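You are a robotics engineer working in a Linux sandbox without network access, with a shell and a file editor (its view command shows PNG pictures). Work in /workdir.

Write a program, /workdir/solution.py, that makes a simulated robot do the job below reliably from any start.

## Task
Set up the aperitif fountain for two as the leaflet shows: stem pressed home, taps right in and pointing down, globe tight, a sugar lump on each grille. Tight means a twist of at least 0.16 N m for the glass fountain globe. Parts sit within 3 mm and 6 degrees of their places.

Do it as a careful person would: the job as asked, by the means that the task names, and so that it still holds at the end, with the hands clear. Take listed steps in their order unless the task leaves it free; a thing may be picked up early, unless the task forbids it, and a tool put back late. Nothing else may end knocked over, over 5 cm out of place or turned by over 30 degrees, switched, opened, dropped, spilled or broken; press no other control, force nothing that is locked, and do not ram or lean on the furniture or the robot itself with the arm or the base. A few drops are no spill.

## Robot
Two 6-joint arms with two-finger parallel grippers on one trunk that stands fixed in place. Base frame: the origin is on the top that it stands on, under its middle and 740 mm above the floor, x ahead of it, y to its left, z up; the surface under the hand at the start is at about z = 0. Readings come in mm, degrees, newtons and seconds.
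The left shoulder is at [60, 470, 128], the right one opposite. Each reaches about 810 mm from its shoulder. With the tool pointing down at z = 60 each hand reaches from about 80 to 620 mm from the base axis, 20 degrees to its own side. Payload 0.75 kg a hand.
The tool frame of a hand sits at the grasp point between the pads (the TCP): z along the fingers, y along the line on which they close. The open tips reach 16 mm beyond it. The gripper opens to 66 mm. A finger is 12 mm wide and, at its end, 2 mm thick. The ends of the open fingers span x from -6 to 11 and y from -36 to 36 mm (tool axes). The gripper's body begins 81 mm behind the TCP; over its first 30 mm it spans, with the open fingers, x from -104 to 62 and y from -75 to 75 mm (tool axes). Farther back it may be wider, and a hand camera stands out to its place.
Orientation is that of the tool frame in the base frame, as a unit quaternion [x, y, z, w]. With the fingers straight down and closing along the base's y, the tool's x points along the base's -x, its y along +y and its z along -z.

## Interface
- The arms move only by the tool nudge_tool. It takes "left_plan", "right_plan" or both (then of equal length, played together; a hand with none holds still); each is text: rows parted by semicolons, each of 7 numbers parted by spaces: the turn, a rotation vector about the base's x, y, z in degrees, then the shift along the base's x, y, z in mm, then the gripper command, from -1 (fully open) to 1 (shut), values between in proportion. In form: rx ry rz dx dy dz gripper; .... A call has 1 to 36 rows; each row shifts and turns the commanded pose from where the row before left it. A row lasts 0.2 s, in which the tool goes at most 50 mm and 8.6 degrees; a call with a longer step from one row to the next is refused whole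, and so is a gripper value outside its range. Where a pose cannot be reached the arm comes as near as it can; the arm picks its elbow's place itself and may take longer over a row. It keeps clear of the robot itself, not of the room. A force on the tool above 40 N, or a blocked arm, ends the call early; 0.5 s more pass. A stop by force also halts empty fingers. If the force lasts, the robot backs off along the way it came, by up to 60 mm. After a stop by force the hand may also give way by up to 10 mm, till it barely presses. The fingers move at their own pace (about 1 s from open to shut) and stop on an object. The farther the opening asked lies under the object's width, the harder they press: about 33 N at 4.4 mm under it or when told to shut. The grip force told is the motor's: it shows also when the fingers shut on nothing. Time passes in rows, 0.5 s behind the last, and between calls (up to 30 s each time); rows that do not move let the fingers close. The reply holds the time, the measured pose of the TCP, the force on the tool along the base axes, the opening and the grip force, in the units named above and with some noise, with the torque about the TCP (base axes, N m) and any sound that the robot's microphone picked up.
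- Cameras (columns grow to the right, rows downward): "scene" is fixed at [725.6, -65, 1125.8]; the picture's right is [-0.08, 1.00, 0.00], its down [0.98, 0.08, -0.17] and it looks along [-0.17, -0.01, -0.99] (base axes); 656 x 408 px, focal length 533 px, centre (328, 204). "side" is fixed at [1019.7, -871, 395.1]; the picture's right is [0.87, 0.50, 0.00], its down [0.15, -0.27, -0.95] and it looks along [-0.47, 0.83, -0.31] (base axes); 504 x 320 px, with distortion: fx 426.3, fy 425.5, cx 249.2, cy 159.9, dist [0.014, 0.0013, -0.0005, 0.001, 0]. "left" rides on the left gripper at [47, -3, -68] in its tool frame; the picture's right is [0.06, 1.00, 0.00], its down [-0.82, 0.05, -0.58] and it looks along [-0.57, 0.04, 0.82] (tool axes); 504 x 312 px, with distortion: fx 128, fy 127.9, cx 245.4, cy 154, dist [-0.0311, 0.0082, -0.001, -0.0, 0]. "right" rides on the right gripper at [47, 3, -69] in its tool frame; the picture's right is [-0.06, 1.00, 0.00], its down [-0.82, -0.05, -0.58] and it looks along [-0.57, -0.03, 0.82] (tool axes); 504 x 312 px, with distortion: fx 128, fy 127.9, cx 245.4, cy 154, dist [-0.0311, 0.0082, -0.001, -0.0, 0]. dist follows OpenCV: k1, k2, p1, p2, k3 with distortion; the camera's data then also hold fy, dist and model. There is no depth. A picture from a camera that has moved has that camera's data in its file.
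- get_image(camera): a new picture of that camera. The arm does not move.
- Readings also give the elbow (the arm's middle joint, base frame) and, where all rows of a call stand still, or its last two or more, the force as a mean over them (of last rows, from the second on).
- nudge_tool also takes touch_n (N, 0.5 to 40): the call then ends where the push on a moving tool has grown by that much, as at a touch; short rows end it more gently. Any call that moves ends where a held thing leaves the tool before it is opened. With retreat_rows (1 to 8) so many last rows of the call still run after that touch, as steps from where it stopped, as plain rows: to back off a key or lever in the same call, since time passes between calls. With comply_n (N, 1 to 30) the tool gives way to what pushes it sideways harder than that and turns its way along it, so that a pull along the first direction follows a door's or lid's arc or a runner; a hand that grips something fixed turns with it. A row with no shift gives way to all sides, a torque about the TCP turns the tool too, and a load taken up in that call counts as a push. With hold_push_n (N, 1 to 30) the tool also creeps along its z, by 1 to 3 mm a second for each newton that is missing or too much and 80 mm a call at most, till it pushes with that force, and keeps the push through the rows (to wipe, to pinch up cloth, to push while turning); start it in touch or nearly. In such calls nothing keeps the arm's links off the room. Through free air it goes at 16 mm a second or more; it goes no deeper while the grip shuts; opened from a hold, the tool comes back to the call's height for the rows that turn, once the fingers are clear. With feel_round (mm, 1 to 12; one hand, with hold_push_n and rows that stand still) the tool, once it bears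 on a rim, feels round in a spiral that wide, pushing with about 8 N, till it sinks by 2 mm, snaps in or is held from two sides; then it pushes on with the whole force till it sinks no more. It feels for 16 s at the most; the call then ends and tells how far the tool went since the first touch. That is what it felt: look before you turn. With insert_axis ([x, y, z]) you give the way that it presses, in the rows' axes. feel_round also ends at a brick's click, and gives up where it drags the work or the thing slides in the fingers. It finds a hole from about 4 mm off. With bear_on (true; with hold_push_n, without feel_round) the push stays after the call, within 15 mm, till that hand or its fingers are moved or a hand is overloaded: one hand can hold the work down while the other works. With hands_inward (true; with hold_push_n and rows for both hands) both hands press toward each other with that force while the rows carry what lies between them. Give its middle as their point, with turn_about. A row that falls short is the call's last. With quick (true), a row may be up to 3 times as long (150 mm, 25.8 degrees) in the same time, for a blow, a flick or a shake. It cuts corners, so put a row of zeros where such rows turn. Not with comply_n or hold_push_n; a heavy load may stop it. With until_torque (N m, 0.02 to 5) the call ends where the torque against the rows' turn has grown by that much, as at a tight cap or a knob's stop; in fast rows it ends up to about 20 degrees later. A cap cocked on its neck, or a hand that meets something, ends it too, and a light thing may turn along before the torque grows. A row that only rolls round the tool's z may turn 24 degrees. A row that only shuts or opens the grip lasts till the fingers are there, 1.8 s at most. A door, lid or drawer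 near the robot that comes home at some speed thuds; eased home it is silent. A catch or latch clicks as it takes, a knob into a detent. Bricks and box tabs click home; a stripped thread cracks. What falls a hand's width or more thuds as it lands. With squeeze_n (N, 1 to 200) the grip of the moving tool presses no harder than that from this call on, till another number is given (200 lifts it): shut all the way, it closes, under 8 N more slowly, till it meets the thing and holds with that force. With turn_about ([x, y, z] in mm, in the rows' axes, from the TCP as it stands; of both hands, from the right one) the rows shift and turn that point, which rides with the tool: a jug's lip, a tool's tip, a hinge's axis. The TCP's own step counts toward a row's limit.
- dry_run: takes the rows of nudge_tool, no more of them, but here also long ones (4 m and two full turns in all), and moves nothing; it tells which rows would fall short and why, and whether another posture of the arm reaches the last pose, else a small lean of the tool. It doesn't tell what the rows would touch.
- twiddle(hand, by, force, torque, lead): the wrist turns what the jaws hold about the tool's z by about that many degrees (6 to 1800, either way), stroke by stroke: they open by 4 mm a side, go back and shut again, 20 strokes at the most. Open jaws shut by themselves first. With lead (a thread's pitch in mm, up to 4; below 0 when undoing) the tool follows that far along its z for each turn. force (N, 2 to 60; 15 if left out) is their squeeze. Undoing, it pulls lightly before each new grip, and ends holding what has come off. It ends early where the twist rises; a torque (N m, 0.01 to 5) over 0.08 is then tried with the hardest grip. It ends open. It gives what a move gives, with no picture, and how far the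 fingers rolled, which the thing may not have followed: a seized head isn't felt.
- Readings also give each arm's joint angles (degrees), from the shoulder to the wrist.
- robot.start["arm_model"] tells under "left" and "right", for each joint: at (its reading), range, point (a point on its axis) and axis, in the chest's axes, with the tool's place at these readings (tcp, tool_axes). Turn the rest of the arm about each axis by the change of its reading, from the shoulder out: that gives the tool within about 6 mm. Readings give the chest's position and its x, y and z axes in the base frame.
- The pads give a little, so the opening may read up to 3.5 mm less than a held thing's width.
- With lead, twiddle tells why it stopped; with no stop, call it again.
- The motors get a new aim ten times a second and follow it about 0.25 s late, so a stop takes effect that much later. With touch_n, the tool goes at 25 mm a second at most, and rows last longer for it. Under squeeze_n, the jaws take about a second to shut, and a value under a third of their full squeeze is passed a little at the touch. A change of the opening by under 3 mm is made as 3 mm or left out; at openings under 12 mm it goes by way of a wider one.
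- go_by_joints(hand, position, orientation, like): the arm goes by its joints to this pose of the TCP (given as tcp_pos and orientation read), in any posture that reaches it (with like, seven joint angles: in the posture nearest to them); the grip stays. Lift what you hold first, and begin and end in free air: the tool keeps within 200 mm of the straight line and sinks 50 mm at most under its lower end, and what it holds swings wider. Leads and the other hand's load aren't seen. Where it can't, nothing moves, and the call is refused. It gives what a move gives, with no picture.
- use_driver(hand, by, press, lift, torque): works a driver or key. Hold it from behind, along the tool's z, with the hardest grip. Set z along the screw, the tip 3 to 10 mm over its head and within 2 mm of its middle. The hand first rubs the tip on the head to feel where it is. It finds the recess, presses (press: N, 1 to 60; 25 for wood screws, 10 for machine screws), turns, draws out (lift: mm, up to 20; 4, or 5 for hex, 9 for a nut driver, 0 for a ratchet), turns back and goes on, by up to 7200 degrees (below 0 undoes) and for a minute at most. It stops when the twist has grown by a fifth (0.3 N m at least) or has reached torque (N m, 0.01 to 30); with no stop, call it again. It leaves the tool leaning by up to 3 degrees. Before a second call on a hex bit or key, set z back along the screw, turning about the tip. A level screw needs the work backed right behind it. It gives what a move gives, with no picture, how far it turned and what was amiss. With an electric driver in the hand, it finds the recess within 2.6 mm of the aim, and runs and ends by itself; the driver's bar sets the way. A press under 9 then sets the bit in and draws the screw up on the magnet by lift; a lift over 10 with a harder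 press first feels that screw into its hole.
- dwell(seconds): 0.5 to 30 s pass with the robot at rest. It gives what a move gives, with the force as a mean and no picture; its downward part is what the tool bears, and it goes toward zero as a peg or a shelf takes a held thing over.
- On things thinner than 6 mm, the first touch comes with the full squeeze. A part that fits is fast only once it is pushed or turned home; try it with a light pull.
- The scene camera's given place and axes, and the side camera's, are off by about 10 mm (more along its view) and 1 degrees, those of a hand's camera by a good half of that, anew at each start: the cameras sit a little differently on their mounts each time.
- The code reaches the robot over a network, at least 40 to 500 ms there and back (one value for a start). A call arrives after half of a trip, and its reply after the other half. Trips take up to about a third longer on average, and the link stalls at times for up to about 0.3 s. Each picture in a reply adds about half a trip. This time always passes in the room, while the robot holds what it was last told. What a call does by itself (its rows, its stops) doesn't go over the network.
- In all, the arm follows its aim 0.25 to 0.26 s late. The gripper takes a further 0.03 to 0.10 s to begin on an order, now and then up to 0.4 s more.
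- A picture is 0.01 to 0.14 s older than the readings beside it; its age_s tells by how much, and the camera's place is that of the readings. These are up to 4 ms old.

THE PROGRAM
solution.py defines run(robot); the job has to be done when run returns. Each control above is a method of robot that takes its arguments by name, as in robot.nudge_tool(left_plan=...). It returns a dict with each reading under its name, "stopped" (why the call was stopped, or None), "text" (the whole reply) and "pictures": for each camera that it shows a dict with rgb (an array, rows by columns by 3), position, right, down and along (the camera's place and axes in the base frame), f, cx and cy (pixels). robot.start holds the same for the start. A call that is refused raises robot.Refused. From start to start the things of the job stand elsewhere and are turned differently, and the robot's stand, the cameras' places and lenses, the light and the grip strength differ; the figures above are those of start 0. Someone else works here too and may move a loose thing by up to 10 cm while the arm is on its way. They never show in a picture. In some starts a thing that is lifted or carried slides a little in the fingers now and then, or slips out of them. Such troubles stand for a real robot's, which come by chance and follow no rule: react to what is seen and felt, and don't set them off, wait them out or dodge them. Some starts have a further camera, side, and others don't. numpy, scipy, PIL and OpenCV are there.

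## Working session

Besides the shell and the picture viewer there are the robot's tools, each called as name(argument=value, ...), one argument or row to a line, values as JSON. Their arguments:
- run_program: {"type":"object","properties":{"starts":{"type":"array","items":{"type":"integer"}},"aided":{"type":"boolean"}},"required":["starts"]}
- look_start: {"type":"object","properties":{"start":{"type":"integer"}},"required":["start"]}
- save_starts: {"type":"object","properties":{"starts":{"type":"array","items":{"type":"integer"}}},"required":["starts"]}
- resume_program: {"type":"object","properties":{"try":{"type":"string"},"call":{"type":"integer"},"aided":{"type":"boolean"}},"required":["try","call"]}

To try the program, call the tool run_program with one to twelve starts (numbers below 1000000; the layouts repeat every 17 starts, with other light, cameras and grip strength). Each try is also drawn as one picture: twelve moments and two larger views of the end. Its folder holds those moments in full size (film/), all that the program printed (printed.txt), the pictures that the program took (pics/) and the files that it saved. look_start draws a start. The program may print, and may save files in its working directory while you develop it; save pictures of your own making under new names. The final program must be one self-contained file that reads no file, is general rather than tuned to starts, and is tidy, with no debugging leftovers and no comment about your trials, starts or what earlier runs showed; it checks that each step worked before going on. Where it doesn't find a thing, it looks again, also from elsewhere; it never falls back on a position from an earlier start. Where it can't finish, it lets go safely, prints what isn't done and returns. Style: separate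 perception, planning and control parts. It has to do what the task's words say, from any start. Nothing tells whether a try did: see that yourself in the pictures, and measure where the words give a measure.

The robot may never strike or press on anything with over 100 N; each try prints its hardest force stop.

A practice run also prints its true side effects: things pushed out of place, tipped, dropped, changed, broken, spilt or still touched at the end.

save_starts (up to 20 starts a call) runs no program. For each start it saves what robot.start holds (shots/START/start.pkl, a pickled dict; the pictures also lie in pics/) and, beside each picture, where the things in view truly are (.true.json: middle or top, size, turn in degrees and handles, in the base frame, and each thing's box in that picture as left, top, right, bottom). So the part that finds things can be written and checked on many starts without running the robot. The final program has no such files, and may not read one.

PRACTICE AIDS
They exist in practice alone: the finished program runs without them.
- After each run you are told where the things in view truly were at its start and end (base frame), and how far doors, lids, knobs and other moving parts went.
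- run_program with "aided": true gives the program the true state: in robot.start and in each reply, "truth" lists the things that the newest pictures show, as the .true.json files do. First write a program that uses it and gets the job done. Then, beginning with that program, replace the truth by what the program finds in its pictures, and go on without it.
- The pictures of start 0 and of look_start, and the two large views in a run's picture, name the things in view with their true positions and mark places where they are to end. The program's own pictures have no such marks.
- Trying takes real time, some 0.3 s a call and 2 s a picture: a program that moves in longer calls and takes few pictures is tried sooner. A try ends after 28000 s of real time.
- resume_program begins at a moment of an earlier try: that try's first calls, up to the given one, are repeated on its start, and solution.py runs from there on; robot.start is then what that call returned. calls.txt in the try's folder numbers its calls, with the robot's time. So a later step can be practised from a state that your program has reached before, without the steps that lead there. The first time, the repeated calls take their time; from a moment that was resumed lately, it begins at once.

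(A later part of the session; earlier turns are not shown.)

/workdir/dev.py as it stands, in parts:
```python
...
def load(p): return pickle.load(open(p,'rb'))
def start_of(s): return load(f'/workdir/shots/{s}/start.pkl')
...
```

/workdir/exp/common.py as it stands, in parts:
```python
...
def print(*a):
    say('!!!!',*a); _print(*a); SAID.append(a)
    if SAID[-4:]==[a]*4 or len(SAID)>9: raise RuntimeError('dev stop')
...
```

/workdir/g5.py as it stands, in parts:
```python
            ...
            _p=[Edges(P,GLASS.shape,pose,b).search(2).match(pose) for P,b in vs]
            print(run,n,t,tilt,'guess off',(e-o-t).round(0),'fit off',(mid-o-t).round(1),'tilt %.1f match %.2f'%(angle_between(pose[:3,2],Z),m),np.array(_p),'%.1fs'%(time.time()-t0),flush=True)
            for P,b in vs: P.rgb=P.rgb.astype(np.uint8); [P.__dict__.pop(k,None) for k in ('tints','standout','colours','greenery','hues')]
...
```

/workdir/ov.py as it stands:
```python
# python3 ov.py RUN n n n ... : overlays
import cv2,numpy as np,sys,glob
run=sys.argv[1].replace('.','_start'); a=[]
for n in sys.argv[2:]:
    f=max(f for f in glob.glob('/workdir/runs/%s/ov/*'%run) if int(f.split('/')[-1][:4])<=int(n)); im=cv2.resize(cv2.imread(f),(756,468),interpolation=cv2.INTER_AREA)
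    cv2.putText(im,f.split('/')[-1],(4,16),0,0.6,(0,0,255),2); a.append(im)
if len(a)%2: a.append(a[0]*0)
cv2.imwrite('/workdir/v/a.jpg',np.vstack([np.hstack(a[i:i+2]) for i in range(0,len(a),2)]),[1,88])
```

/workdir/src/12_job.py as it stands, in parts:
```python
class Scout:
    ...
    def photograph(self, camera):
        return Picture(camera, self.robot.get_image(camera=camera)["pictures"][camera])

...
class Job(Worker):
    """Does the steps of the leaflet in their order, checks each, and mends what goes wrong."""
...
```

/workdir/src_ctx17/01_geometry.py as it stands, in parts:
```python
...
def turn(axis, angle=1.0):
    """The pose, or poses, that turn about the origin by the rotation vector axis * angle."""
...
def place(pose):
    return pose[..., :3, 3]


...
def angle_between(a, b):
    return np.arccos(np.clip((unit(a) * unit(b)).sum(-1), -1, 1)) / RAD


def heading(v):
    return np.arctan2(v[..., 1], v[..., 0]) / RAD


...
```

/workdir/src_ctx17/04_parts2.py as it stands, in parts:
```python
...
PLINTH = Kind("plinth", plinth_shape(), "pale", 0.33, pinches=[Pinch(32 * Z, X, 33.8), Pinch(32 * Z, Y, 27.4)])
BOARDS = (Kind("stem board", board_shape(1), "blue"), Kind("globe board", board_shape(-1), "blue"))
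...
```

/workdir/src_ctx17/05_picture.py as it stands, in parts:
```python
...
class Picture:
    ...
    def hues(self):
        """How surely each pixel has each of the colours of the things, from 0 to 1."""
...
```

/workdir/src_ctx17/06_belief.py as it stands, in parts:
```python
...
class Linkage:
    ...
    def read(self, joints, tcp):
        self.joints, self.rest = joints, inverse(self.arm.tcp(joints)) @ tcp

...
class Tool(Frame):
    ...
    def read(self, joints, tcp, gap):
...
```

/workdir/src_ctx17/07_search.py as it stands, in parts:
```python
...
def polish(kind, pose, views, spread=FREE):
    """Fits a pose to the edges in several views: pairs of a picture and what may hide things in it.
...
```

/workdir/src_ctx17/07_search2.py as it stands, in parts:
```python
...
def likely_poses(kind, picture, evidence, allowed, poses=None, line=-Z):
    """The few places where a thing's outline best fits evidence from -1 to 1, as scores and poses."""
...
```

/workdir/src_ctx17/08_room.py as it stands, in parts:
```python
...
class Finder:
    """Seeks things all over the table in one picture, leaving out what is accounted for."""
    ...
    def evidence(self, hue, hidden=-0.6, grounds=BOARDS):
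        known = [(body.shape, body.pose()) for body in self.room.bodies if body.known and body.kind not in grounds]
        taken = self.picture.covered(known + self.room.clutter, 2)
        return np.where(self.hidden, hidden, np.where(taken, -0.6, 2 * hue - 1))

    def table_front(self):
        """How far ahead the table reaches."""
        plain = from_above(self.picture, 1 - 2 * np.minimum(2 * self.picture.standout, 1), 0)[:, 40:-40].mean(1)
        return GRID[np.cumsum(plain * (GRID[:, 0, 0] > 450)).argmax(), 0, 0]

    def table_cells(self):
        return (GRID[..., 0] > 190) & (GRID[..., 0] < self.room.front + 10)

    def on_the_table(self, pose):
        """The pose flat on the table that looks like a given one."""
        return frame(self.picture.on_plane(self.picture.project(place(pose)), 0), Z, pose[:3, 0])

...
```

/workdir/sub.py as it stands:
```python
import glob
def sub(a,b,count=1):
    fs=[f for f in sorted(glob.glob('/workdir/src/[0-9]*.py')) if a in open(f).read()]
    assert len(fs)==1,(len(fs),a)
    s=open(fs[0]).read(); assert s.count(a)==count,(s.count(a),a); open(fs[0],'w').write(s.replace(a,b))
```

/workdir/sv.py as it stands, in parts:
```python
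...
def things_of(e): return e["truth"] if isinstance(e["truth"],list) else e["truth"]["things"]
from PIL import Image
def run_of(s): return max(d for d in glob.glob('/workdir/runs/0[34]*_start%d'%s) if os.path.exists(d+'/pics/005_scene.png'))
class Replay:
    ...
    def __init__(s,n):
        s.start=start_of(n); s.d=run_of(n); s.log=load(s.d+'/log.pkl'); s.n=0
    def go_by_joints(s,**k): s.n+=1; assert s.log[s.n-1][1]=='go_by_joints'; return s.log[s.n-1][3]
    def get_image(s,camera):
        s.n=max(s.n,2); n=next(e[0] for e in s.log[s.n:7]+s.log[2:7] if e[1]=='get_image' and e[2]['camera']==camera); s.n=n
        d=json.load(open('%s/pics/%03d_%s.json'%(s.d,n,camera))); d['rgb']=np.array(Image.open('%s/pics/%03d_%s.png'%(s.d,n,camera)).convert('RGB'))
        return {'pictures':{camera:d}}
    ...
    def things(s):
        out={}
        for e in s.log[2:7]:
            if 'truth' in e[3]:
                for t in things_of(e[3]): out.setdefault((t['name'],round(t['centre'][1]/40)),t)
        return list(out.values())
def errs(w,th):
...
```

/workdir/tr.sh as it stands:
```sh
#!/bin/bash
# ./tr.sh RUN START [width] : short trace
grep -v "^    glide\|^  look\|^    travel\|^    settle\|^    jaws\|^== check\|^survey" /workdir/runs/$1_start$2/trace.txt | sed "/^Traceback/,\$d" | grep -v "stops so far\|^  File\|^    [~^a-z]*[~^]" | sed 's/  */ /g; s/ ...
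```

```bash
cd /workdir && python3 - <<'EOF'
s=open('sv.py').read()
s=s.replace("if os.path.exists(d+'/pics/005_scene.png'))","if os.path.exists(d+'/pics/003_left.png'))")
s=s.replace("        d=json.load(open('%s/pics/%03d_%s.json'%(s.d,n,camera))); d['rgb']=np.array(Image.open('%s/pics/%03d_%s.png'%(s.d,n,camera)).convert('RGB'))",
"        f=sorted(f for f in glob.glob(s.d+'/pics/0[01]*.png') if '/000_' not in f)[n-3]; assert camera in f\n        d=json.load(open(f[:-3]+'json')); d['rgb']=np.array(Image.open(f).convert('RGB'))")
s=s.replace("        return list(out.values())","        for t in json.load(open('/workdir/shots/%d/pics/000_scene.true.json'%s.s))['things']+things_of(next(e[3] for e in reversed(s.log) if e[1]=='get_image'))*0: out.setdefault((t['name'],round(t['centre'][1]/40)),t)\n        for e in s.log[7:200]:\n            for t in things_of(e[3]) if e[1]=='get_image' else []:\n                if t['name'].startswith('board') and not any(k[0]==t['name'] for k in out): out[t['name'],0]=t\n        return list(out.values())")
s=s.replace("s.start=start_of(n);","s.s=n; s.start=start_of(n);")
open('sv.py','w').write(s)
EOF
export OMP_NUM_THREADS=1; (python3 sv.py "range(116,120)" > /tmp/s1.txt 2>&1 & python3 sv.py "range(128,137)" > /tmp/s2.txt 2>&1; wait; cat /tmp/s1.txt /tmp/s2.txt); python3 sv.py "[131]" v
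```

```text
116 tilt 21 1g  3   -0 | 0s  2   +1 | P  2   +1 s:0.57,0.67,0.69 l:0.63,0.64,0.61 r:0.44,0.75,0.56 4s
117 tilt 21 0s  4   +0 | 1g  6   +0 | P  4   +1 s:0.64,0.58,0.62 l:0.52,0.46,0.55 r:0.75,0.53,0.57 3s
118 tilt 15 0s  2   +0 | 1g 11   +0 | P  6   +1 s:0.68,0.64,0.74 l:0.57,0.23,0.50 r:0.00,0.47,0.50 3s
119 tilt 18 1g  9   +0 | 0s  4   +1 | P  5   +0 s:0.73,0.75,0.74 l:0.42,0.65,0.58 r:0.61,0.70,0.66 4s
128 tilt  6 1g  7   -0 | 0s  5   -1 | P  5   -1 s:0.73,0.79,0.75 l:0.32,0.53,0.37 r:0.47,0.66,0.57 4s
129 tilt 14 0s  1   +1 | 1g  6   +0 | P  3   +0 s:0.70,0.70,0.73 l:0.57,0.49,0.57 r:0.51,0.49,0.42 3s
130 tilt 11 1g  4   -0 | 0s  5   -1 | P  4   -0 s:0.70,0.75,0.83 l:0.39,0.52,0.56 r:0.44,0.71,0.65 4s
131 tilt 53 1s 17  +92 | 1g 45   +1 | P 44   +3 s:0.58,0.28,0.48 l:0.40,0.43,0.37 r:0.72,0.40,0.10 3s
132 tilt 14 0s  7   -0 | 1g  5   -0 | P  6   -0 s:0.77,0.63,0.69 l:0.57,0.73,0.66 r:0.44,0.52,0.29 3s
133 tilt 21 0s 10   +0 | 1g 10   -0 | P  9   +0 s:0.76,0.71,0.70 l:0.49,0.46,0.51 r:0.41,0.53,0.48 3s
134 tilt 12 0s 10   -0 | 1g  7   -0 | P  8   -0 s:0.74,0.65,0.69 l:0.61,0.34,0.47 r:0.62,0.50,0.51 3s
135 tilt 12 0s 13   -0 | 1g 12   -0 | P 10   +1 s:0.71,0.77,0.68 l:0.64,0.39,0.42 r:0.22,0.54,0.60 3s
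136 tilt 14 1g  6   +0 | 0s  6   +1 | P  5   -0 s:0.75,0.76,0.71 l:0.55,0.63,0.61 r:0.56,0.39,0.61 3s
    s:0.58,0.28,0.48 1s 30  +92 | 1g 45   +1 | P 53   +2
    l:0.40,0.43,0.37 1s 17  +92 | 1g 45   +1 | P 43   +3
    r:0.72,0.40,0.10 1s 17  +92 | 1g 45   +1 | P 44   +3
131 tilt 53 1s 17  +92 | 1g 45   +1 | P 44   +3 s:0.58,0.28,0.48 l:0.40,0.43,0.37 r:0.72,0.40,0.10 4s
```

```bash
cd /workdir && python3 - <<'EOF'
import glob,json,numpy as np
r=[]
for f in glob.glob('shots/*/pics/000_scene.json'):
    d=json.load(open(f)); s=int(f.split('/')[1]); r.append((round(float(np.degrees(np.arccos(-d['along'][2])))),s,s%17,d['position'],d['f']))
r.sort(); print(len(r),[x[0] for x in r]); print(*r[-12:],sep='\n'); print([ (x[0],x[1]) for x in r if x[2]==12])
EOF
```

```text
109 [0, 2, 4, 5, 5, 6, 6, 6, 6, 7, 7, 7, 7, 7, 7, 8, 8, 9, 9, 9, 9, 9, 9, 9, 9, 9, 9, 10, 10, 11, 11, 11, 11, 12, 12, 12, 12, 12, 12, 12, 12, 12, 13, 13, 13, 13, 13, 14, 14, 14, 14, 14, 14, 14, 14, 14, 14, 14, 15, 15, 15, 16, 16, 16, 16, 16, 16, 16, 17, 17, 17, 17, 17, 17, 17, 18, 18, 18, 18, 18, 19, 19, 19, 19, 19, 19, 19, 20, 20, 20, 20, 20, 20, 21, 21, 21, 21, 21, 21, 21, 22, 22, 22, 22, 22, 22, 22, 23, 53]
(21, 229, 8, [863.9, -362.2, 1195.3], 482.6)
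(21, 230, 9, [969.0, 232.0, 1180.4], 455.0)
(21, 237, 16, [1110.2, -198.6, 1533.7], 560.5)
(22, 4, 4, [983.6, -504.1, 1482.7], 560.5)
(22, 29, 12, [955.7, 118.4, 1203.8], 458.0)
(22, 32, 15, [967.6, -110.1, 1184.5], 508.6)
(22, 225, 4, [923.4, 105.2, 1070.0], 524.0)
(22, 233, 12, [1104.0, -104.6, 1412.8], 560.5)
(22, 236, 15, [976.9, -157.9, 1179.0], 503.9)
(22, 238, 0, [955.9, 192.7, 1193.1], 448.0)
(23, 15, 15, [901.4, 69.3, 1062.2], 521.1)
(53, 131, 12, [1021.9, 904.6, 802.4], 500.2)
[(0, 114), (9, 216), (19, 12), (22, 29), (22, 233), (53, 131)]
```

```bash
cd /workdir && cat > /tmp/t.py <<'EOF'
__name__='x'; exec(open('/workdir/sv.py').read())
R=Replay(131); w=Job(R); room=w.room; room.read(R.go_by_joints()); room.read(R.go_by_joints())
P=w.photograph('scene'); f=Finder(room,P); room.front=f.table_front(); print('front',room.front)
print([(t['name'],t['centre'],t['yaw']) for t in R.things() if t['name'].startswith(('board','marble'))])
for kinds in (BOARDS,[PLINTH]):
  for score,pose in likely_poses(kinds[0],P,f.evidence(P.hues[kinds[0].colour],0),f.table_cells())[:3]:
    print('score',score,place(pose),heading(pose[:2,0]))
    if score>.6:
      for kind in kinds:
        for a in range(0,360,90):
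            p,m,merit=polish(kind,pose@turn(Z,a),f.views); print('  ',kinds.index(kind),'%4.0f %.2f %.2f'%(heading(p[:2,0]),m,merit),place(p),'tilt %.1f'%angle_between(p[:3,2],Z),place(f.on_the_table(p)))
EOF
python3 /tmp/t.py; cat src/07_search2.py
```

```text
front 732.0
[('marble fountain plinth', [499.0, -32.0, 19.0], -175.0), ('board with fountain globe', [528.0, -321.0, 15.0], 89.0), ('board with fountain stem', [526.0, 288.0, 15.0], 86.0)]
score 0.8046165 [540. 312.   0.] 88.09639409026038
   0   87 0.41 0.75 [532.07 302.53  -2.34] tilt 0.6 [533.5  304.28   0.  ]
   0  178 0.49 0.75 [545.16 305.66   5.68] tilt 3.2 [541.76 301.39   0.  ]
   0  -93 0.28 0.54 [533.83 307.63   1.25] tilt 0.9 [533.07 306.69   0.  ]
   0   -2 0.49 0.75 [546.83 306.44   6.86] tilt 2.7 [542.73 301.27   0.  ]
   1   87 0.32 0.61 [533.75 307.42   0.99] tilt 0.8 [533.14 306.68   0.  ]
   1  178 0.50 0.76 [545.7  305.95   6.17] tilt 3.1 [542.   301.31   0.  ]
   1  -93 0.29 0.57 [534.16 308.1    1.9 ] tilt 0.9 [533.   306.69  -0.  ]
   1   -2 0.49 0.75 [546.59 306.46   6.87] tilt 2.8 [542.49 301.3    0.  ]
score 0.7596322 [ 537. -261.    0.] 0.0
   0    0 0.35 0.74 [ 532.29 -266.66    9.56] tilt 2.2 [ 526.39 -280.78    0.  ]
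   0   91 0.33 0.61 [ 540.57 -271.87   -1.48] tilt 1.9 [ 541.46 -269.7     0.  ]
   0 -180 0.36 0.71 [ 531.91 -269.2     8.54] tilt 2.1 [ 526.64 -281.83    0.  ]
   0  -89 0.28 0.57 [ 541.01 -271.08   -0.79] tilt 2.0 [ 541.48 -269.93    0.  ]
   1    0 0.36 0.72 [ 532.93 -263.05   10.78] tilt 1.8 [ 526.27 -278.94    0.  ]
   1   90 0.43 0.86 [ 541.22 -278.52   -0.21] tilt 0.9 [ 541.34 -278.2     0.  ]
   1 -180 0.35 0.72 [ 532.35 -267.25    9.89] tilt 2.3 [ 526.25 -281.87    0.  ]
   1  -89 0.31 0.61 [ 541.39 -272.57   -0.45] tilt 1.7 [ 541.66 -271.91    0.  ]
score 0.13590069 [732. 699.   0.] 144.47808630802703
score 0.86036825 [516.   3.   0.] -173.3120323509226
   0 -169 0.53 0.98 [513.13  -0.06   4.62] tilt 2.5 [510.18  -5.3   -0.  ]
   0  -85 0.19 0.26 [515.93   1.83   3.07] tilt 3.0 [513.98  -1.64   0.  ]
   0    7 0.64 1.16 [514.43   1.82   6.44] tilt 2.8 [510.33  -5.48   0.  ]
   0   95 0.21 0.28 [515.76   3.05   4.01] tilt 3.7 [513.22  -1.48   0.  ]
score 0.47228196 [213. 243.   0.] 176.02008378341586
score 0.4412929 [ 369. -447.    0.] -50.63136789581456


CELL = 3.0
GRID = np.stack(np.meshgrid(np.arange(-90, 810, CELL), np.arange(-720, 720, CELL), 0, indexing="ij"), -1)[:, :, 0]


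def from_above(picture, image, height):
    """An image in a picture's pixels as seen from straight above, at some height; zero out of view."""
    pixels = picture.project(GRID + height * Z)
    return sample(image.astype(np.float32), pixels) * picture.inside(pixels, 1)


def stencil(shape, pose, line):
    """A filter that responds to a shape's outline as seen along a line, and not to what is round it."""
    halo = 2 + int(shape.radius / 40)
    half = int(shape.radius * norm(line / line[2]) / CELL) + halo + 2
    inside = np.zeros((2 * half + 1,) * 2, np.uint8)
    for corners in shape.corners:
        points = (corners - shape.middle) @ pose[:3, :3].T
        cells = (points - points[:, 2:] * line / line[2])[:, 1::-1] / CELL + half
        cv2.fillConvexPoly(inside, cv2.convexHull((cells * 16).round().astype(np.int32)), 1, shift=4)
    ring = cv2.dilate(inside, disc(halo + 1)) - cv2.dilate(inside, disc(1))
    return (inside / inside.sum() - ring / ring.sum()).astype(np.float32) / 2


def likely_poses(kind, picture, evidence, allowed, poses=None, line=-Z):
    """The few places where a thing's outline best fits evidence from -1 to 1, as scores and poses."""
    poses = poses or lying_poses(kind, min(20, 700 / kind.shape.radius))
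    heights = [round(apply(pose, kind.shape.middle)[2]) + 4 for pose in poses]
    charts = {height: from_above(picture, evidence, height) for height in set(heights)}
    best, which = np.zeros(allowed.shape, np.float32), np.zeros(allowed.shape, int)
    for i, (pose, height) in enumerate(zip(poses, heights)):
        scores = cv2.filter2D(charts[height], -1, stencil(kind.shape, pose, line), borderType=cv2.BORDER_CONSTANT)
        which[scores > best] = i
        best = np.maximum(best, scores)
    best *= allowed
    found = []
    while len(found) < 4 and best.max() > 0.1:
        cell = np.unravel_index(best.argmax(), best.shape)
        found.append((best[cell], shift(GRID[cell]) @ poses[which[cell]]))
        best[norm(GRID - GRID[cell]) < kind.shape.radius + 8] = 0
    return found
```

```bash
cd /workdir && sed -i 's/p,m,merit=polish(kind,pose@turn(Z,a),f.views);/p,m,merit=polish(kind,polish(kind,pose@turn(Z,a),f.views)[0],f.views);/' /tmp/t.py && python3 /tmp/t.py | head -22; cat > /tmp/e1.py <<'EOF'
from sub import sub
sub('''                fits = [(kind, *polish(kind, pose @ turn(Z, angle), self.views)) for kind in kinds for angle in range(0, 360, 90)]
''','''                fits = [(kind, *polish(kind, polish(kind, pose @ turn(Z, angle), self.views)[0], self.views))
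                        for kind in kinds for angle in range(0, 360, 90)]
''')
EOF
python3 /tmp/e1.py; python3 sv.py "[131]" v
```

```text
front 732.0
[('marble fountain plinth', [499.0, -32.0, 19.0], -175.0), ('board with fountain globe', [528.0, -321.0, 15.0], 89.0), ('board with fountain stem', [526.0, 288.0, 15.0], 86.0)]
score 0.8046165 [540. 312.   0.] 88.09639409026038
   0   86 0.59 1.06 [528.75 295.56  -6.22] tilt 1.7 [532.54 300.25   0.  ]
   0  178 0.49 0.76 [547.56 307.39   8.27] tilt 2.8 [542.62 301.17   0.  ]
   0  -94 0.28 0.66 [531.75 300.89  -1.1 ] tilt 0.8 [532.42 301.72   0.  ]
   0   -2 0.49 0.76 [550.49 309.26  10.97] tilt 2.2 [543.96 301.01   0.  ]
   1   87 0.29 0.71 [532.22 301.34  -0.05] tilt 0.7 [532.25 301.38   0.  ]
   1  178 0.51 0.80 [548.93 308.05   9.28] tilt 2.4 [543.39 301.06   0.  ]
   1  -94 0.28 0.67 [532.35 302.52   0.82] tilt 1.1 [531.85 301.9    0.  ]
   1   -2 0.49 0.76 [550.59 309.23  10.91] tilt 2.2 [544.1  301.03   0.  ]
score 0.7596322 [ 537. -261.    0.] 0.0
   0    0 0.37 0.76 [ 532.09 -267.71    9.66] tilt 2.2 [ 526.13 -281.99    0.  ]
   0   90 0.31 0.74 [ 539.82 -281.51   -1.37] tilt 0.3 [ 540.63 -279.49    0.  ]
   0 -180 0.40 0.76 [ 531.96 -269.24    8.82] tilt 1.7 [ 526.51 -282.29    0.  ]
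   0  -90 0.32 0.73 [ 539.84 -284.24   -3.05] tilt 0.5 [ 541.66 -279.75    0.  ]
   1    0 0.35 0.72 [ 533.1  -263.03   12.78] tilt 2.3 [ 525.18 -281.94    0.  ]
   1   90 0.44 0.88 [ 538.65 -286.23   -4.94] tilt 0.4 [ 541.61 -278.94    0.  ]
   1 -180 0.35 0.72 [ 532.69 -266.     11.12] tilt 2.2 [ 525.81 -282.45    0.  ]
   1  -90 0.29 0.71 [ 541.23 -280.02    1.91] tilt 0.6 [ 540.09 -282.84    0.  ]
score 0.13590069 [732. 699.   0.] 144.47808630802703
score 0.86036825 [516.   3.   0.] -173.3120323509226
    s:0.77,0.76,0.69 0s  4   +1 | 1g  7   +1 | P  6   +0
    l:0.56,0.62,0.60 0s  2   +0 | 1g  3   +1 | P  2   -0
    r:0.69,0.40,0.53 0s  1   +0 | 1g  4   +1 | P  3   -0
131 tilt 53 0s  1   +0 | 1g  4   +1 | P  3   -0 s:0.77,0.76,0.69 l:0.56,0.62,0.60 r:0.69,0.40,0.53 4s
```

```bash
cd /workdir && grep -h "^END" runs/038_*/trace.txt; ./tr.sh 041 125 210 | tail -32
```

```text
END [] calls 967 real 1989 cpu 274
END [] calls 965 real 1983 cpu 249
END [] calls 1155 real 2268 cpu 304
END [] calls 1029 real 2052 cpu 268
END [] calls 1023 real 2249 cpu 255
END [] calls 1261 real 2509 cpu 293
END [] calls 1280 real 2490 cpu 295
END [] calls 970 real 2006 cpu 233
END [] calls 1070 real 2170 cpu 297
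END [] calls 977 real 2031 cpu 252
 pressed 74 left 13.30 push 20 snap
home 74 [ 0.87 0.53 -0.7 0.31 -0.58 0.27] True
inside 74 [ 0.87 0.53 -0.7 0.31 -0.58 0.27]
CONFIRM 79 stem True [ 0. -0. -0.3 0.1 -0.1 1.1] [451, 76, 104] 19 0 plinth [451, 76, 19] 19.00
 fit 84 glass True 0.42 [603, 259, 46] 69 16 est [609.59 257.85 45.18] 89.84 16.96
 fit 90 glass True 0.55 [599, -79, 49] 176 0 est [603.25 -79.51 49.53] 3.61 0.65
choose glass left cost 0 width 51.70 tilt 40.12 xup 0.64
lifted 103 glass [ 0.2 0.4 -2.5 -0.3 0.3 0. ] 0.53 [604, 259, 88] 69 17 est [609.03 256.59 89.25] 43.61 16.96
 measured 109 [518, 98, 74] 43 1 est [522.66 97.46 74.94] 18.81 0.13
 measured 111 [518, 98, 74] 43 1 est [522.67 97.25 74.66] 18.84 0.25
 pressed 121 left -0.87 push 0 
 pressed 123 left 5.14 push 1.50 
home 123 [ 0.11 -0.88 0.14 -0.24 0.13 0.21] False
inside 123 [ 0.11 -0.88 0.14 -0.24 0.13 0.21]
CONFIRM 128 glass True [ 0.5 -0.4 0.4 0.3 0.1 -0.1] [518, 98, 61] 44 0 plinth [451, 76, 19] 19.00
choose glass right cost 0 width 51.70 tilt 49.87 xup 0.76
lifted 139 glass [-0.1 0.5 -0. -0.4 0.1 -0. ] 0.60 [599, -78, 90] 176 0 est [603.11 -78.45 90.23] -11.37 0.70
 # 140 ['stopped in row 7 (right hand): the held thing left the tool; the commanded pose is now the measured one']
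!!!! Trouble: a thing slipped out of the fingers.
!!!! Trouble: the right arm met something on its way.
 fit 157 glass True 0.47 [642, -17, 25] -28 88 est [647.88 -17.58 25.5 ] -156.10 87.26
choose glass None cost inf width None
!!!! Trouble: no hand can take the glass to its place.
 fit 165 glass True 0.45 [642, -17, 25] -28 88 est [646.82 -19.11 26.59] -137.48 86.63
choose glass None cost inf width None
!!!! Trouble: no hand can take the glass to its place.
 fit 173 glass True 0.40 [642, -17, 25] -28 88 est [646.3 -18.95 25.73] -166.47 85.79
choose glass None cost inf width None
!!!! Trouble: no hand can take the glass to its place.
 fit 181 glass True 0.44 [642, -17, 25] -28 88 est [646.13 -19.47 26.85] -167.97 85.88
choose glass None cost inf width None
!!!! Trouble: no hand can take the glass to its place.
```

```bash
cd /workdir && cat src/10_grasp.py; grep -n -A14 "# 140" runs/041_start125/trace.txt | cut -c1-240
```

```text
PAD_X = 2.0         # the middle of the pads along the tool's x
HOVER = 19.0        # how far before the mouth of its seat a carried part first stops
BACK_OFF = 38.0     # how far behind a grip the open hand begins and ends


def opening_for(width, taking=True):
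    return min(width + (12 if taking else 8), Tool.OPEN)


@dataclasses.dataclass
class Grips:
    """Ways to take a thing, one in each row of the arrays, in the thing's axes."""
    poses: np.ndarray   # of the TCP
    widths: np.ndarray
    middles: np.ndarray
    rolls: np.ndarray   # the axis of the round piece that is held, else zero
    costs: np.ndarray

    def __getitem__(self, rows):
        return Grips(*(column[rows] for column in vars(self).values()))


@functools.cache
def grips(kind):
    """All grips in which the gripper touches a thing only with its pads."""
    turns = (turn(Z, [0, 180])[:, None] @ turn(Y, np.arange(0, 360, 10))).reshape(-1, 4, 4)
    found = []
    for pinch, depth in itertools.product(kind.pinches, (3, 8, 13) if kind is KEY else (3, 7, 11)):
        poses = frame(pinch.middle, pinch.axis, Z if abs(pinch.axis[2]) < 0.7 else X) @ turn(X, 90) @ turns @ shift([-PAD_X, 0, -depth])
        for gap, back, needed in ((pinch.width + 3.5, 0, 0), *((opening_for(pinch.width), back, 1.5) for back in (0, 10, 22))):
            balls = gripper_balls(gap)
            room = kind.shape.clearance(apply(poses @ shift(-back * Z), balls[:, :3])) - balls[:, 3]
            poses = poses[np.all(room > needed + (balls[:, 4] > 2) * 3, 1)]
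        found.extend((pose, pinch.width, pinch.middle, pinch.roll, pinch.cost + (depth - 3) ** 2 / 130) for pose in poses)
    return Grips(*(np.array(column) for column in zip(*found)))


def swing(tools, joints, earlier):
    """A cost, for each newton of load, where the wrist has to unwind on its way to some tool poses and so swings the load about."""
    return 2.5 * (np.abs((joints - earlier)[..., [3, 5]].sum(-1)) > 200) * norm(tools[..., :2, 2])


def stop_costs(space, tools, width, way, taking, least_slack, limit):
    """The cost of taking or leaving a thing at each of some tool poses; way is the thing's shift from or to there."""
    opening, costs = opening_for(width, taking), np.full(tools.shape[:-2], np.inf)
    balls = gripper_balls(opening)
    chosen = (tools[..., 2, :3] @ balls[:, :3].T + tools[..., 2, 3:] - balls[:, 3] - balls[:, 4]).min(-1) > least_slack
    joints = space.postures(np.stack([tools[chosen], tools[chosen] @ shift(-BACK_OFF * Z), shift(way) @ tools[chosen]]))
    strain, slack = np.max(space.strain(joints) * [[1], [0.7], [0.7]], 0), np.full(chosen.sum(), 7.0)
    there, behind, under_way = joints
    for postures, gap in ((there, opening), ((2 * there + behind) / 3, opening), (behind, opening), (under_way, width)):
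        hopeful = (strain < np.broadcast_to(limit, costs.shape)[chosen]) & (slack > least_slack)
        slack = np.where(hopeful, slack, -np.inf)
        slack[hopeful] = np.minimum(slack[hopeful], space.slack(postures[hopeful], gap, most=7))
    costs[chosen] = np.where(slack > least_slack, strain + np.square((7 - slack) / 6) + 0.6 * np.maximum(-slack, 0), np.inf)
    costs[chosen] += space.weight * swing(tools[chosen], there, space.joints)
    for failed, half_turn in itertools.product(space.failed_grips if taking else (), HALF_TURN):
        far, turned = distance(tools[chosen], failed @ half_turn)
        costs[chosen] += 2.5 * ((far < 15) & (turned < 25))
    return costs


def grip_costs(space, kind, choices, poses, way, taking, limit):
    """The costs of a stop for each grip, each pose of the thing, and each of its alike axes; a limit goes for each grip."""
    tools = poses[:, None] @ kind.alike @ choices.poses[:, None, None]
    costs, limit = np.full(tools.shape[:-2], np.inf), np.broadcast_to(limit, len(tools))
    for width in np.unique(choices.widths):
        rows = (choices.widths == width) & (limit > 0)
        costs[rows] = stop_costs(space, tools[rows], width, way, taking, -3.5 if taking else 0, limit[rows, None, None])
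    return costs


def blindness(kind, in_tool):
    """A cost for holding a thing so that the hand's camera does not look toward its tip."""
    return np.clip((angle_between(apply(in_tool, FITS[kind].tip) - EYE, GAZE) - 36) / 10, 0, 1.5)


@dataclasses.dataclass
class Transfer:
    """How one hand takes a thing to a goal. The thing's axes are first changed to alike ones."""
    cost: float
    side: str = None
    alike: np.ndarray = None
    grip: np.ndarray = None     # the TCP in the thing's axes
    middle: np.ndarray = None   # the point between the pads, in the tool's axes
    roll: np.ndarray = None     # the axis about which the thing can roll between the pads, in its own axes
    width: float = None
    opening: float = None       # of the fingers before they shut
    goal: np.ndarray = None
    lift: np.ndarray = None     # the thing's first shift
    detour: bool = False        # whether the goal is only a stop on the way to a seat


def plan_transfer(space, kind, pose, goal, way, lift, limit, loose):
    """The best way for one arm to take a thing, loose or in a seat, from its pose to a goal, which it nears from way."""
    choices = grips(kind)
    costs = choices.costs + blindness(kind, inverse(choices.poses))
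    taking = grip_costs(space, kind, choices, pose[None], lift, loose, limit - costs)[:, 0]
    spent = costs + taking.min(1)
    leaving = grip_costs(space, kind, choices, goal[None], way, False, np.where(spent < limit, min(limit, 99) - spent, 0))[:, 0]
    rows = np.flatnonzero(spent + leaving.min(1) < limit)
    first, last = pose @ kind.alike[:, None] @ choices.poses[rows, None, None], goal @ kind.alike @ choices.poses[rows, None, None]
    swings = FITS[kind].weight * swing(last, space.postures(last), space.postures(first))
    costs = costs[rows, None, None] + taking[rows, :, None] + leaving[rows, None] + swings
    if not costs.min(initial=limit) < limit:
        return Transfer(limit)
    row, taken, left = np.unravel_index(costs.argmin(), costs.shape)
    grip, turned = choices[rows[row]], kind.alike[left]
    return Transfer(costs.min(), space.side, kind.alike[taken] @ inverse(turned), turned @ grip.poses,
                    apply(inverse(grip.poses), grip.middles), apply(turned, grip.rolls), grip.widths,
                    opening_for(grip.widths, loose), goal, lift)


def plan_either(room, part, goal, way, lift=45 * Z, limit=np.inf, loose=True):
    """The best transfer of a part to a goal, by either hand."""
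    best = Transfer(limit)
    for side in SIDES:
        plan = plan_transfer(Space(room, side, [part], alone=True), part.kind, part.pose(), goal, way, lift, best.cost, loose)
        best = plan if plan.side else best
    return best


def approach(seat):
    return seat.way() * (FITS[seat.kind].depth + HOVER)


def plan_leaving(room, side, part, goals, way):
    """The best of some goals for a part as it lies in a hand: the cost, the goal, and the part's alike axes for it."""
    kind, space = part.kind, Space(room, side, alone=True)
    costs = stop_costs(space, goals[:, None] @ kind.alike @ inverse(part.local), space.tool.gap + 1, way, False, -1, 99)
    if len(goals) > 1:
        costs += angle_between((goals[:, None] @ kind.alike)[..., 2, :3], part.pose()[2, :3]) / 40
    goal, alike = np.unravel_index(costs.argmin(), costs.shape)
    return costs.min(), goals[goal], inverse(kind.alike[alike])


def free_spots(room, part):
    """Spots on the table or a board with room for a part, spread over what the arms reach."""
    grid = GRID[::3, ::3]
    grid = grid + Z * room.ground(grid)[..., None]
    free = (grid[..., 0] > 200) & (grid[..., 0] < room.front - 60)
    free &= cv2.morphologyEx(grid[..., 2], cv2.MORPH_GRADIENT, disc(1)) == 0
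    for shape, pose in room.clutter + [(body.shape, body.pose()) for body in room.bodies if body is not part and body.known]:
        for height in (7, 35):
            free[free] = shape.clearance(apply(inverse(pose), grid[free] + height * Z)) > 6
    roomy = 3 * CELL * cv2.distanceTransform(free.astype(np.uint8), cv2.DIST_L2, 5) - part.shape.radius
    merit = np.minimum(roomy, 40) + 3 * np.minimum(roomy, 8)
    spots = []
    for x, y, side in [(*wish, side) for wish in ((450, 330), (370, 130), (340, 30), (520, 200), (340, 250)) for side in (1, -1)]:
        spots.append(grid.reshape(-1, 3)[(merit - norm(grid - [x, side * y, 0]) / 5).argmax()])
        merit[norm(grid - spots[-1]) < 45] = -np.inf
    return np.array(spots)


def plan_laying_down(room, side, part):
    """A pose on a free spot for a held part, firmly lying if that can be, and the part's alike axes for it.

    Where the fingers reach below the part, the pose is a little over the spot.
    """
    spots = free_spots(room, part)
    for rise, ups in itertools.product((0, 6, 14), (part.kind.rests, part.kind.ups, [part.pose()[2, :3]])):
        goals = (shift(spots + rise * Z)[:, None] @ lying_poses(part.kind, 20, ups)).reshape(-1, 4, 4)
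        cost, goal, alike = plan_leaving(room, side, part, goals, 25 * Z)
        if cost < 12:
            return goal, alike
    return None, None


def plan_detour(room, part, seat, limit):
    """A transfer that lays a part down elsewhere or otherwise, so that a hand can then take it to a seat.

    Where one such stop will not do, any stop that changes how the part lies serves as a beginning.
    """
    kind, choices, spaces = part.kind, grips(part.kind), [Space(room, side, [part], alone=True) for side in SIDES]

    def ends(pose, way, taking):
        costs = np.array([choices.costs + grip_costs(space, kind, choices, pose[None], way, taking, 20).min((1, 2)) for space in spaces])
        return np.where(costs < max(8, costs.min() + 2), costs, np.inf)

    def leg(known_ends, rests, way, taking):
        best = np.full(len(rests), np.inf)
        for space, costs in zip(spaces, known_ends):
            rows = np.random.default_rng(0).permutation(np.flatnonzero(np.isfinite(costs)))[:500]
            more = grip_costs(space, kind, choices[rows], rests, way, taking, 8).min(2, initial=np.inf)
            best = np.minimum(best, (costs[rows, None] + more).min(0, initial=np.inf))
        return best

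    first, last = ends(part.pose(), 45 * Z, True), ends(seat.pose(), approach(seat), False)
    spots, best = sorted(free_spots(room, part), key=lambda spot: norm(spot - part.middle())), (limit, None)
    for count, (ups, spot) in enumerate(itertools.product((kind.rests, [part.pose()[2, :3]]), spots)):
        rests = shift(spot) @ lying_poses(kind, 36, ups)
        costs = leg(first, rests, 25 * Z, False)
        hopeful = costs < best[0]
        costs[hopeful] += np.minimum(leg(last, rests[hopeful], 45 * Z, True), 30 + 10 * (ups is not kind.rests))
        best = min(best, (costs.min(), rests[costs.argmin()]), key=lambda stop: stop[0])
        if best[1] is not None and best[0] < 3 + count / 2:
            break
    if best[1] is None:
        return Transfer(limit)
    return dataclasses.replace(plan_either(room, part, best[1], 25 * Z), cost=best[0], detour=True)


def plan_pairing(room, parts, seats):
    """Pairs parts with seats so that all can get there, if need be by a detour; gives the easiest pair and its transfer."""
    plans = {(part, seat): plan_either(room, part, seat.pose(), approach(seat)) for part in parts for seat in seats}
    hard = {pair for pair, plan in plans.items() if plan.cost > 6}

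    def cost(pair):
        return 6 if pair in hard else min(plans[pair].cost + 2 * plans[pair].detour, 60)

    while True:
        pairs = min((list(zip(order, seats)) for order in itertools.permutations(parts, len(seats))), key=lambda pairs: sum(map(cost, pairs)))
        unsettled = [pair for pair in pairs if pair in hard]
        if not unsettled:
            return *min(pairs, key=cost), plans[min(pairs, key=cost)]
        hard.remove(unsettled[0])
        detour = plan_detour(room, *unsettled[0], plans[unsettled[0]].cost - 2)
        plans[unsettled[0]] = detour if detour.side else plans[unsettled[0]]


def awkwardness(room, poses):
    """How hard it is for the arms to work at the two ends of the plinth, for each of some poses of it."""
    bearings = np.arange(-110, 111, 20)
    slants = turn(Z, bearings)[:, None] @ turn(Y, [200, 212, 226]) @ HALF_TURN[:, None, None]
    tools = (HALF_TURN @ shift([RING_X, 0, 135]))[:, None, None, None] @ slants
    past_the_stem = np.square(np.maximum(np.abs(bearings) - 90, 0) / 20)[:, None]
    ends = []
    for side in SIDES:
        space = Space(room, side, [body for body in room.bodies if body.kind is not LEAFLET], alone=True)
        joints = space.postures(poses[:, None, None, None, None] @ tools)
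        strain = space.strain(joints) + past_the_stem
        chosen = strain <= np.minimum(np.partition(strain.min(2), 2, axis=2)[:, :, None, 2:3], 6)
        strain[chosen] += np.square(np.maximum(7 - space.slack(joints[chosen], 30, most=7), 0) / 4)
        ends.append(np.minimum(np.where(chosen, strain, np.inf).min((2, 3)), 6).mean(2))
    left, right = ends
    return np.minimum((left + right[:, ::-1]).min(1), np.minimum(left, right).sum(1) + 3.5)


def plan_plinth(room, plinth):
    """A transfer that slides the plinth, as little as will do, to where the arms work well on it; None if it may stay."""
    steps = np.array(list(itertools.product(range(-120, 21, 20), range(-80, 81, 20), [0], [0], [0], range(-90, 91, 15))), float)
    outline = np.column_stack([rounded(250, 120, (45, 29)), np.full(28, 4)])
    rim = np.vstack([along(a, b, 8) for a, b in zip(outline, np.roll(outline, 1, 0))])
    obstacles = Space(room, "left", [plinth], alone=True).obstacles

    def clearance(step):
        points = apply(nudged(plinth.pose(), step), np.vstack([rim, rim + 14 * Z]))
        return min(shape.clearance(apply(inverse(pose), points)).min() for shape, pose in obstacles)

    wanted = min(clearance(np.zeros(6)) - 1, 10)
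    steps = np.array([step for step in steps if all(clearance(share * step) > wanted for share in np.linspace(1, 0, 7)[:-1])])
    goals = nudged(plinth.pose(), steps)
    costs = awkwardness(room, goals) + 0.6 * steps.any(1) + norm(steps) / 120
    least, best = costs[~steps.any(1)][0], None
    for i in np.argsort(costs)[:200]:
        if costs[i] < least:
            plan = plan_either(room, plinth, goals[i], 0 * Z, 0 * Z, min(2 * (least - costs[i]), 7))
            least, best = (costs[i] + plan.cost / 2, plan) if plan.side else (least, best)
    return best


def plan_stroke(space, pose, choices, way, most, costs=0):
    """The longest turn up to most, clockwise about the z of a pose, that one of some grips on the globe allows; it comes from way.

    Gives that grip as it is at the beginning, and the angle.
    """
    step, count = 6, 60
    turned = turn(Z, -step * np.arange(count)) @ choices[:, None]
    joints = space.postures(pose @ turned)
    good = space.strain(joints) < 1.3
    good[good] = space.slack(joints[good], Tool.OPEN) > 5
    onward = good & np.roll(good, -1, 1) & (np.abs(np.roll(joints, -1, 1) - joints).max(2) < 3 * step)
    runs = np.cumprod([np.roll(onward, -i, 1) for i in range(most // step)], 0)
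    strains = np.minimum(space.strain(joints), 9)
    merit = sum(run * (1 - 0.4 * np.roll(strains, -i, 1)) for i, run in enumerate(runs))
    merit -= 8 * np.reshape(costs, (-1, 1)) + stop_costs(space, pose @ turned, grips(GLOBE).widths[0], way, True, 0, 9)
    row, first = np.unravel_index(merit.argmax(), merit.shape)
    return turned[row, first], step * runs[:, row, first].sum() * np.isfinite(merit.max())
183:  # 140 ['stopped in row 7 (right hand): the held thing left the tool; the commanded pose is now the measured one']
184-!!!! Trouble: a thing slipped out of the fingers.
185-== checkpoint 140 recover
186-  look 144 scene board:0.72 board:0.86 plinth:0.75 stem:0.48 globe:0.58 tap:0.59 tap:0.51 glass:0.32 glass:0.07 (1.7s)
187-== checkpoint 144 next
188-!!!! Trouble: the right arm met something on its way.
189-== checkpoint 145 recover
190-    jaws 148 (66.0,) gap 66.10 grip 0.00
191-    glide 149 r miss [-2.   1.6 10.6 -1.2  1.   1.2] push 0.00 F [ 2.2  2.5 -1. ] T [ 0.09 -0.07 -0.05] gap 66.10 sur [-0.26 -1.85  4.09  0.29 -4.43 -0.31]
192-    travel 151 r q [ -0. -20. 100.   0.  91.   0.] miss 
193-  look 152 scene board:0.72 board:0.85 plinth:0.75 stem:0.50 globe:0.58 tap:0.59 tap:0.49 glass:0.31 (2.4s)
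194-== checkpoint 152 next
195-  look 153 scene board:0.71 board:0.85 plinth:0.75 stem:0.51 globe:0.58 tap:0.59 tap:0.49 glass:0.32 (2.0s)
196-    travel 154 r q [27. 40. 65. 43. 39. -1.] miss 
197-  look 155 right board:0.91 board:0.58 plinth:0.26 (1.2s)
```

```bash
cd /workdir && python3 ov.py 041.125 139 150 157 181; ls runs/041_start125/ck
```

```text
0007_next.pkl
0026_recover.pkl
0030_next.pkl
0079_next.pkl
0128_next.pkl
0140_recover.pkl
0144_next.pkl
0145_recover.pkl
0152_next.pkl
0157_recover.pkl
0161_next.pkl
0165_recover.pkl
0169_next.pkl
0173_recover.pkl
0177_next.pkl
```

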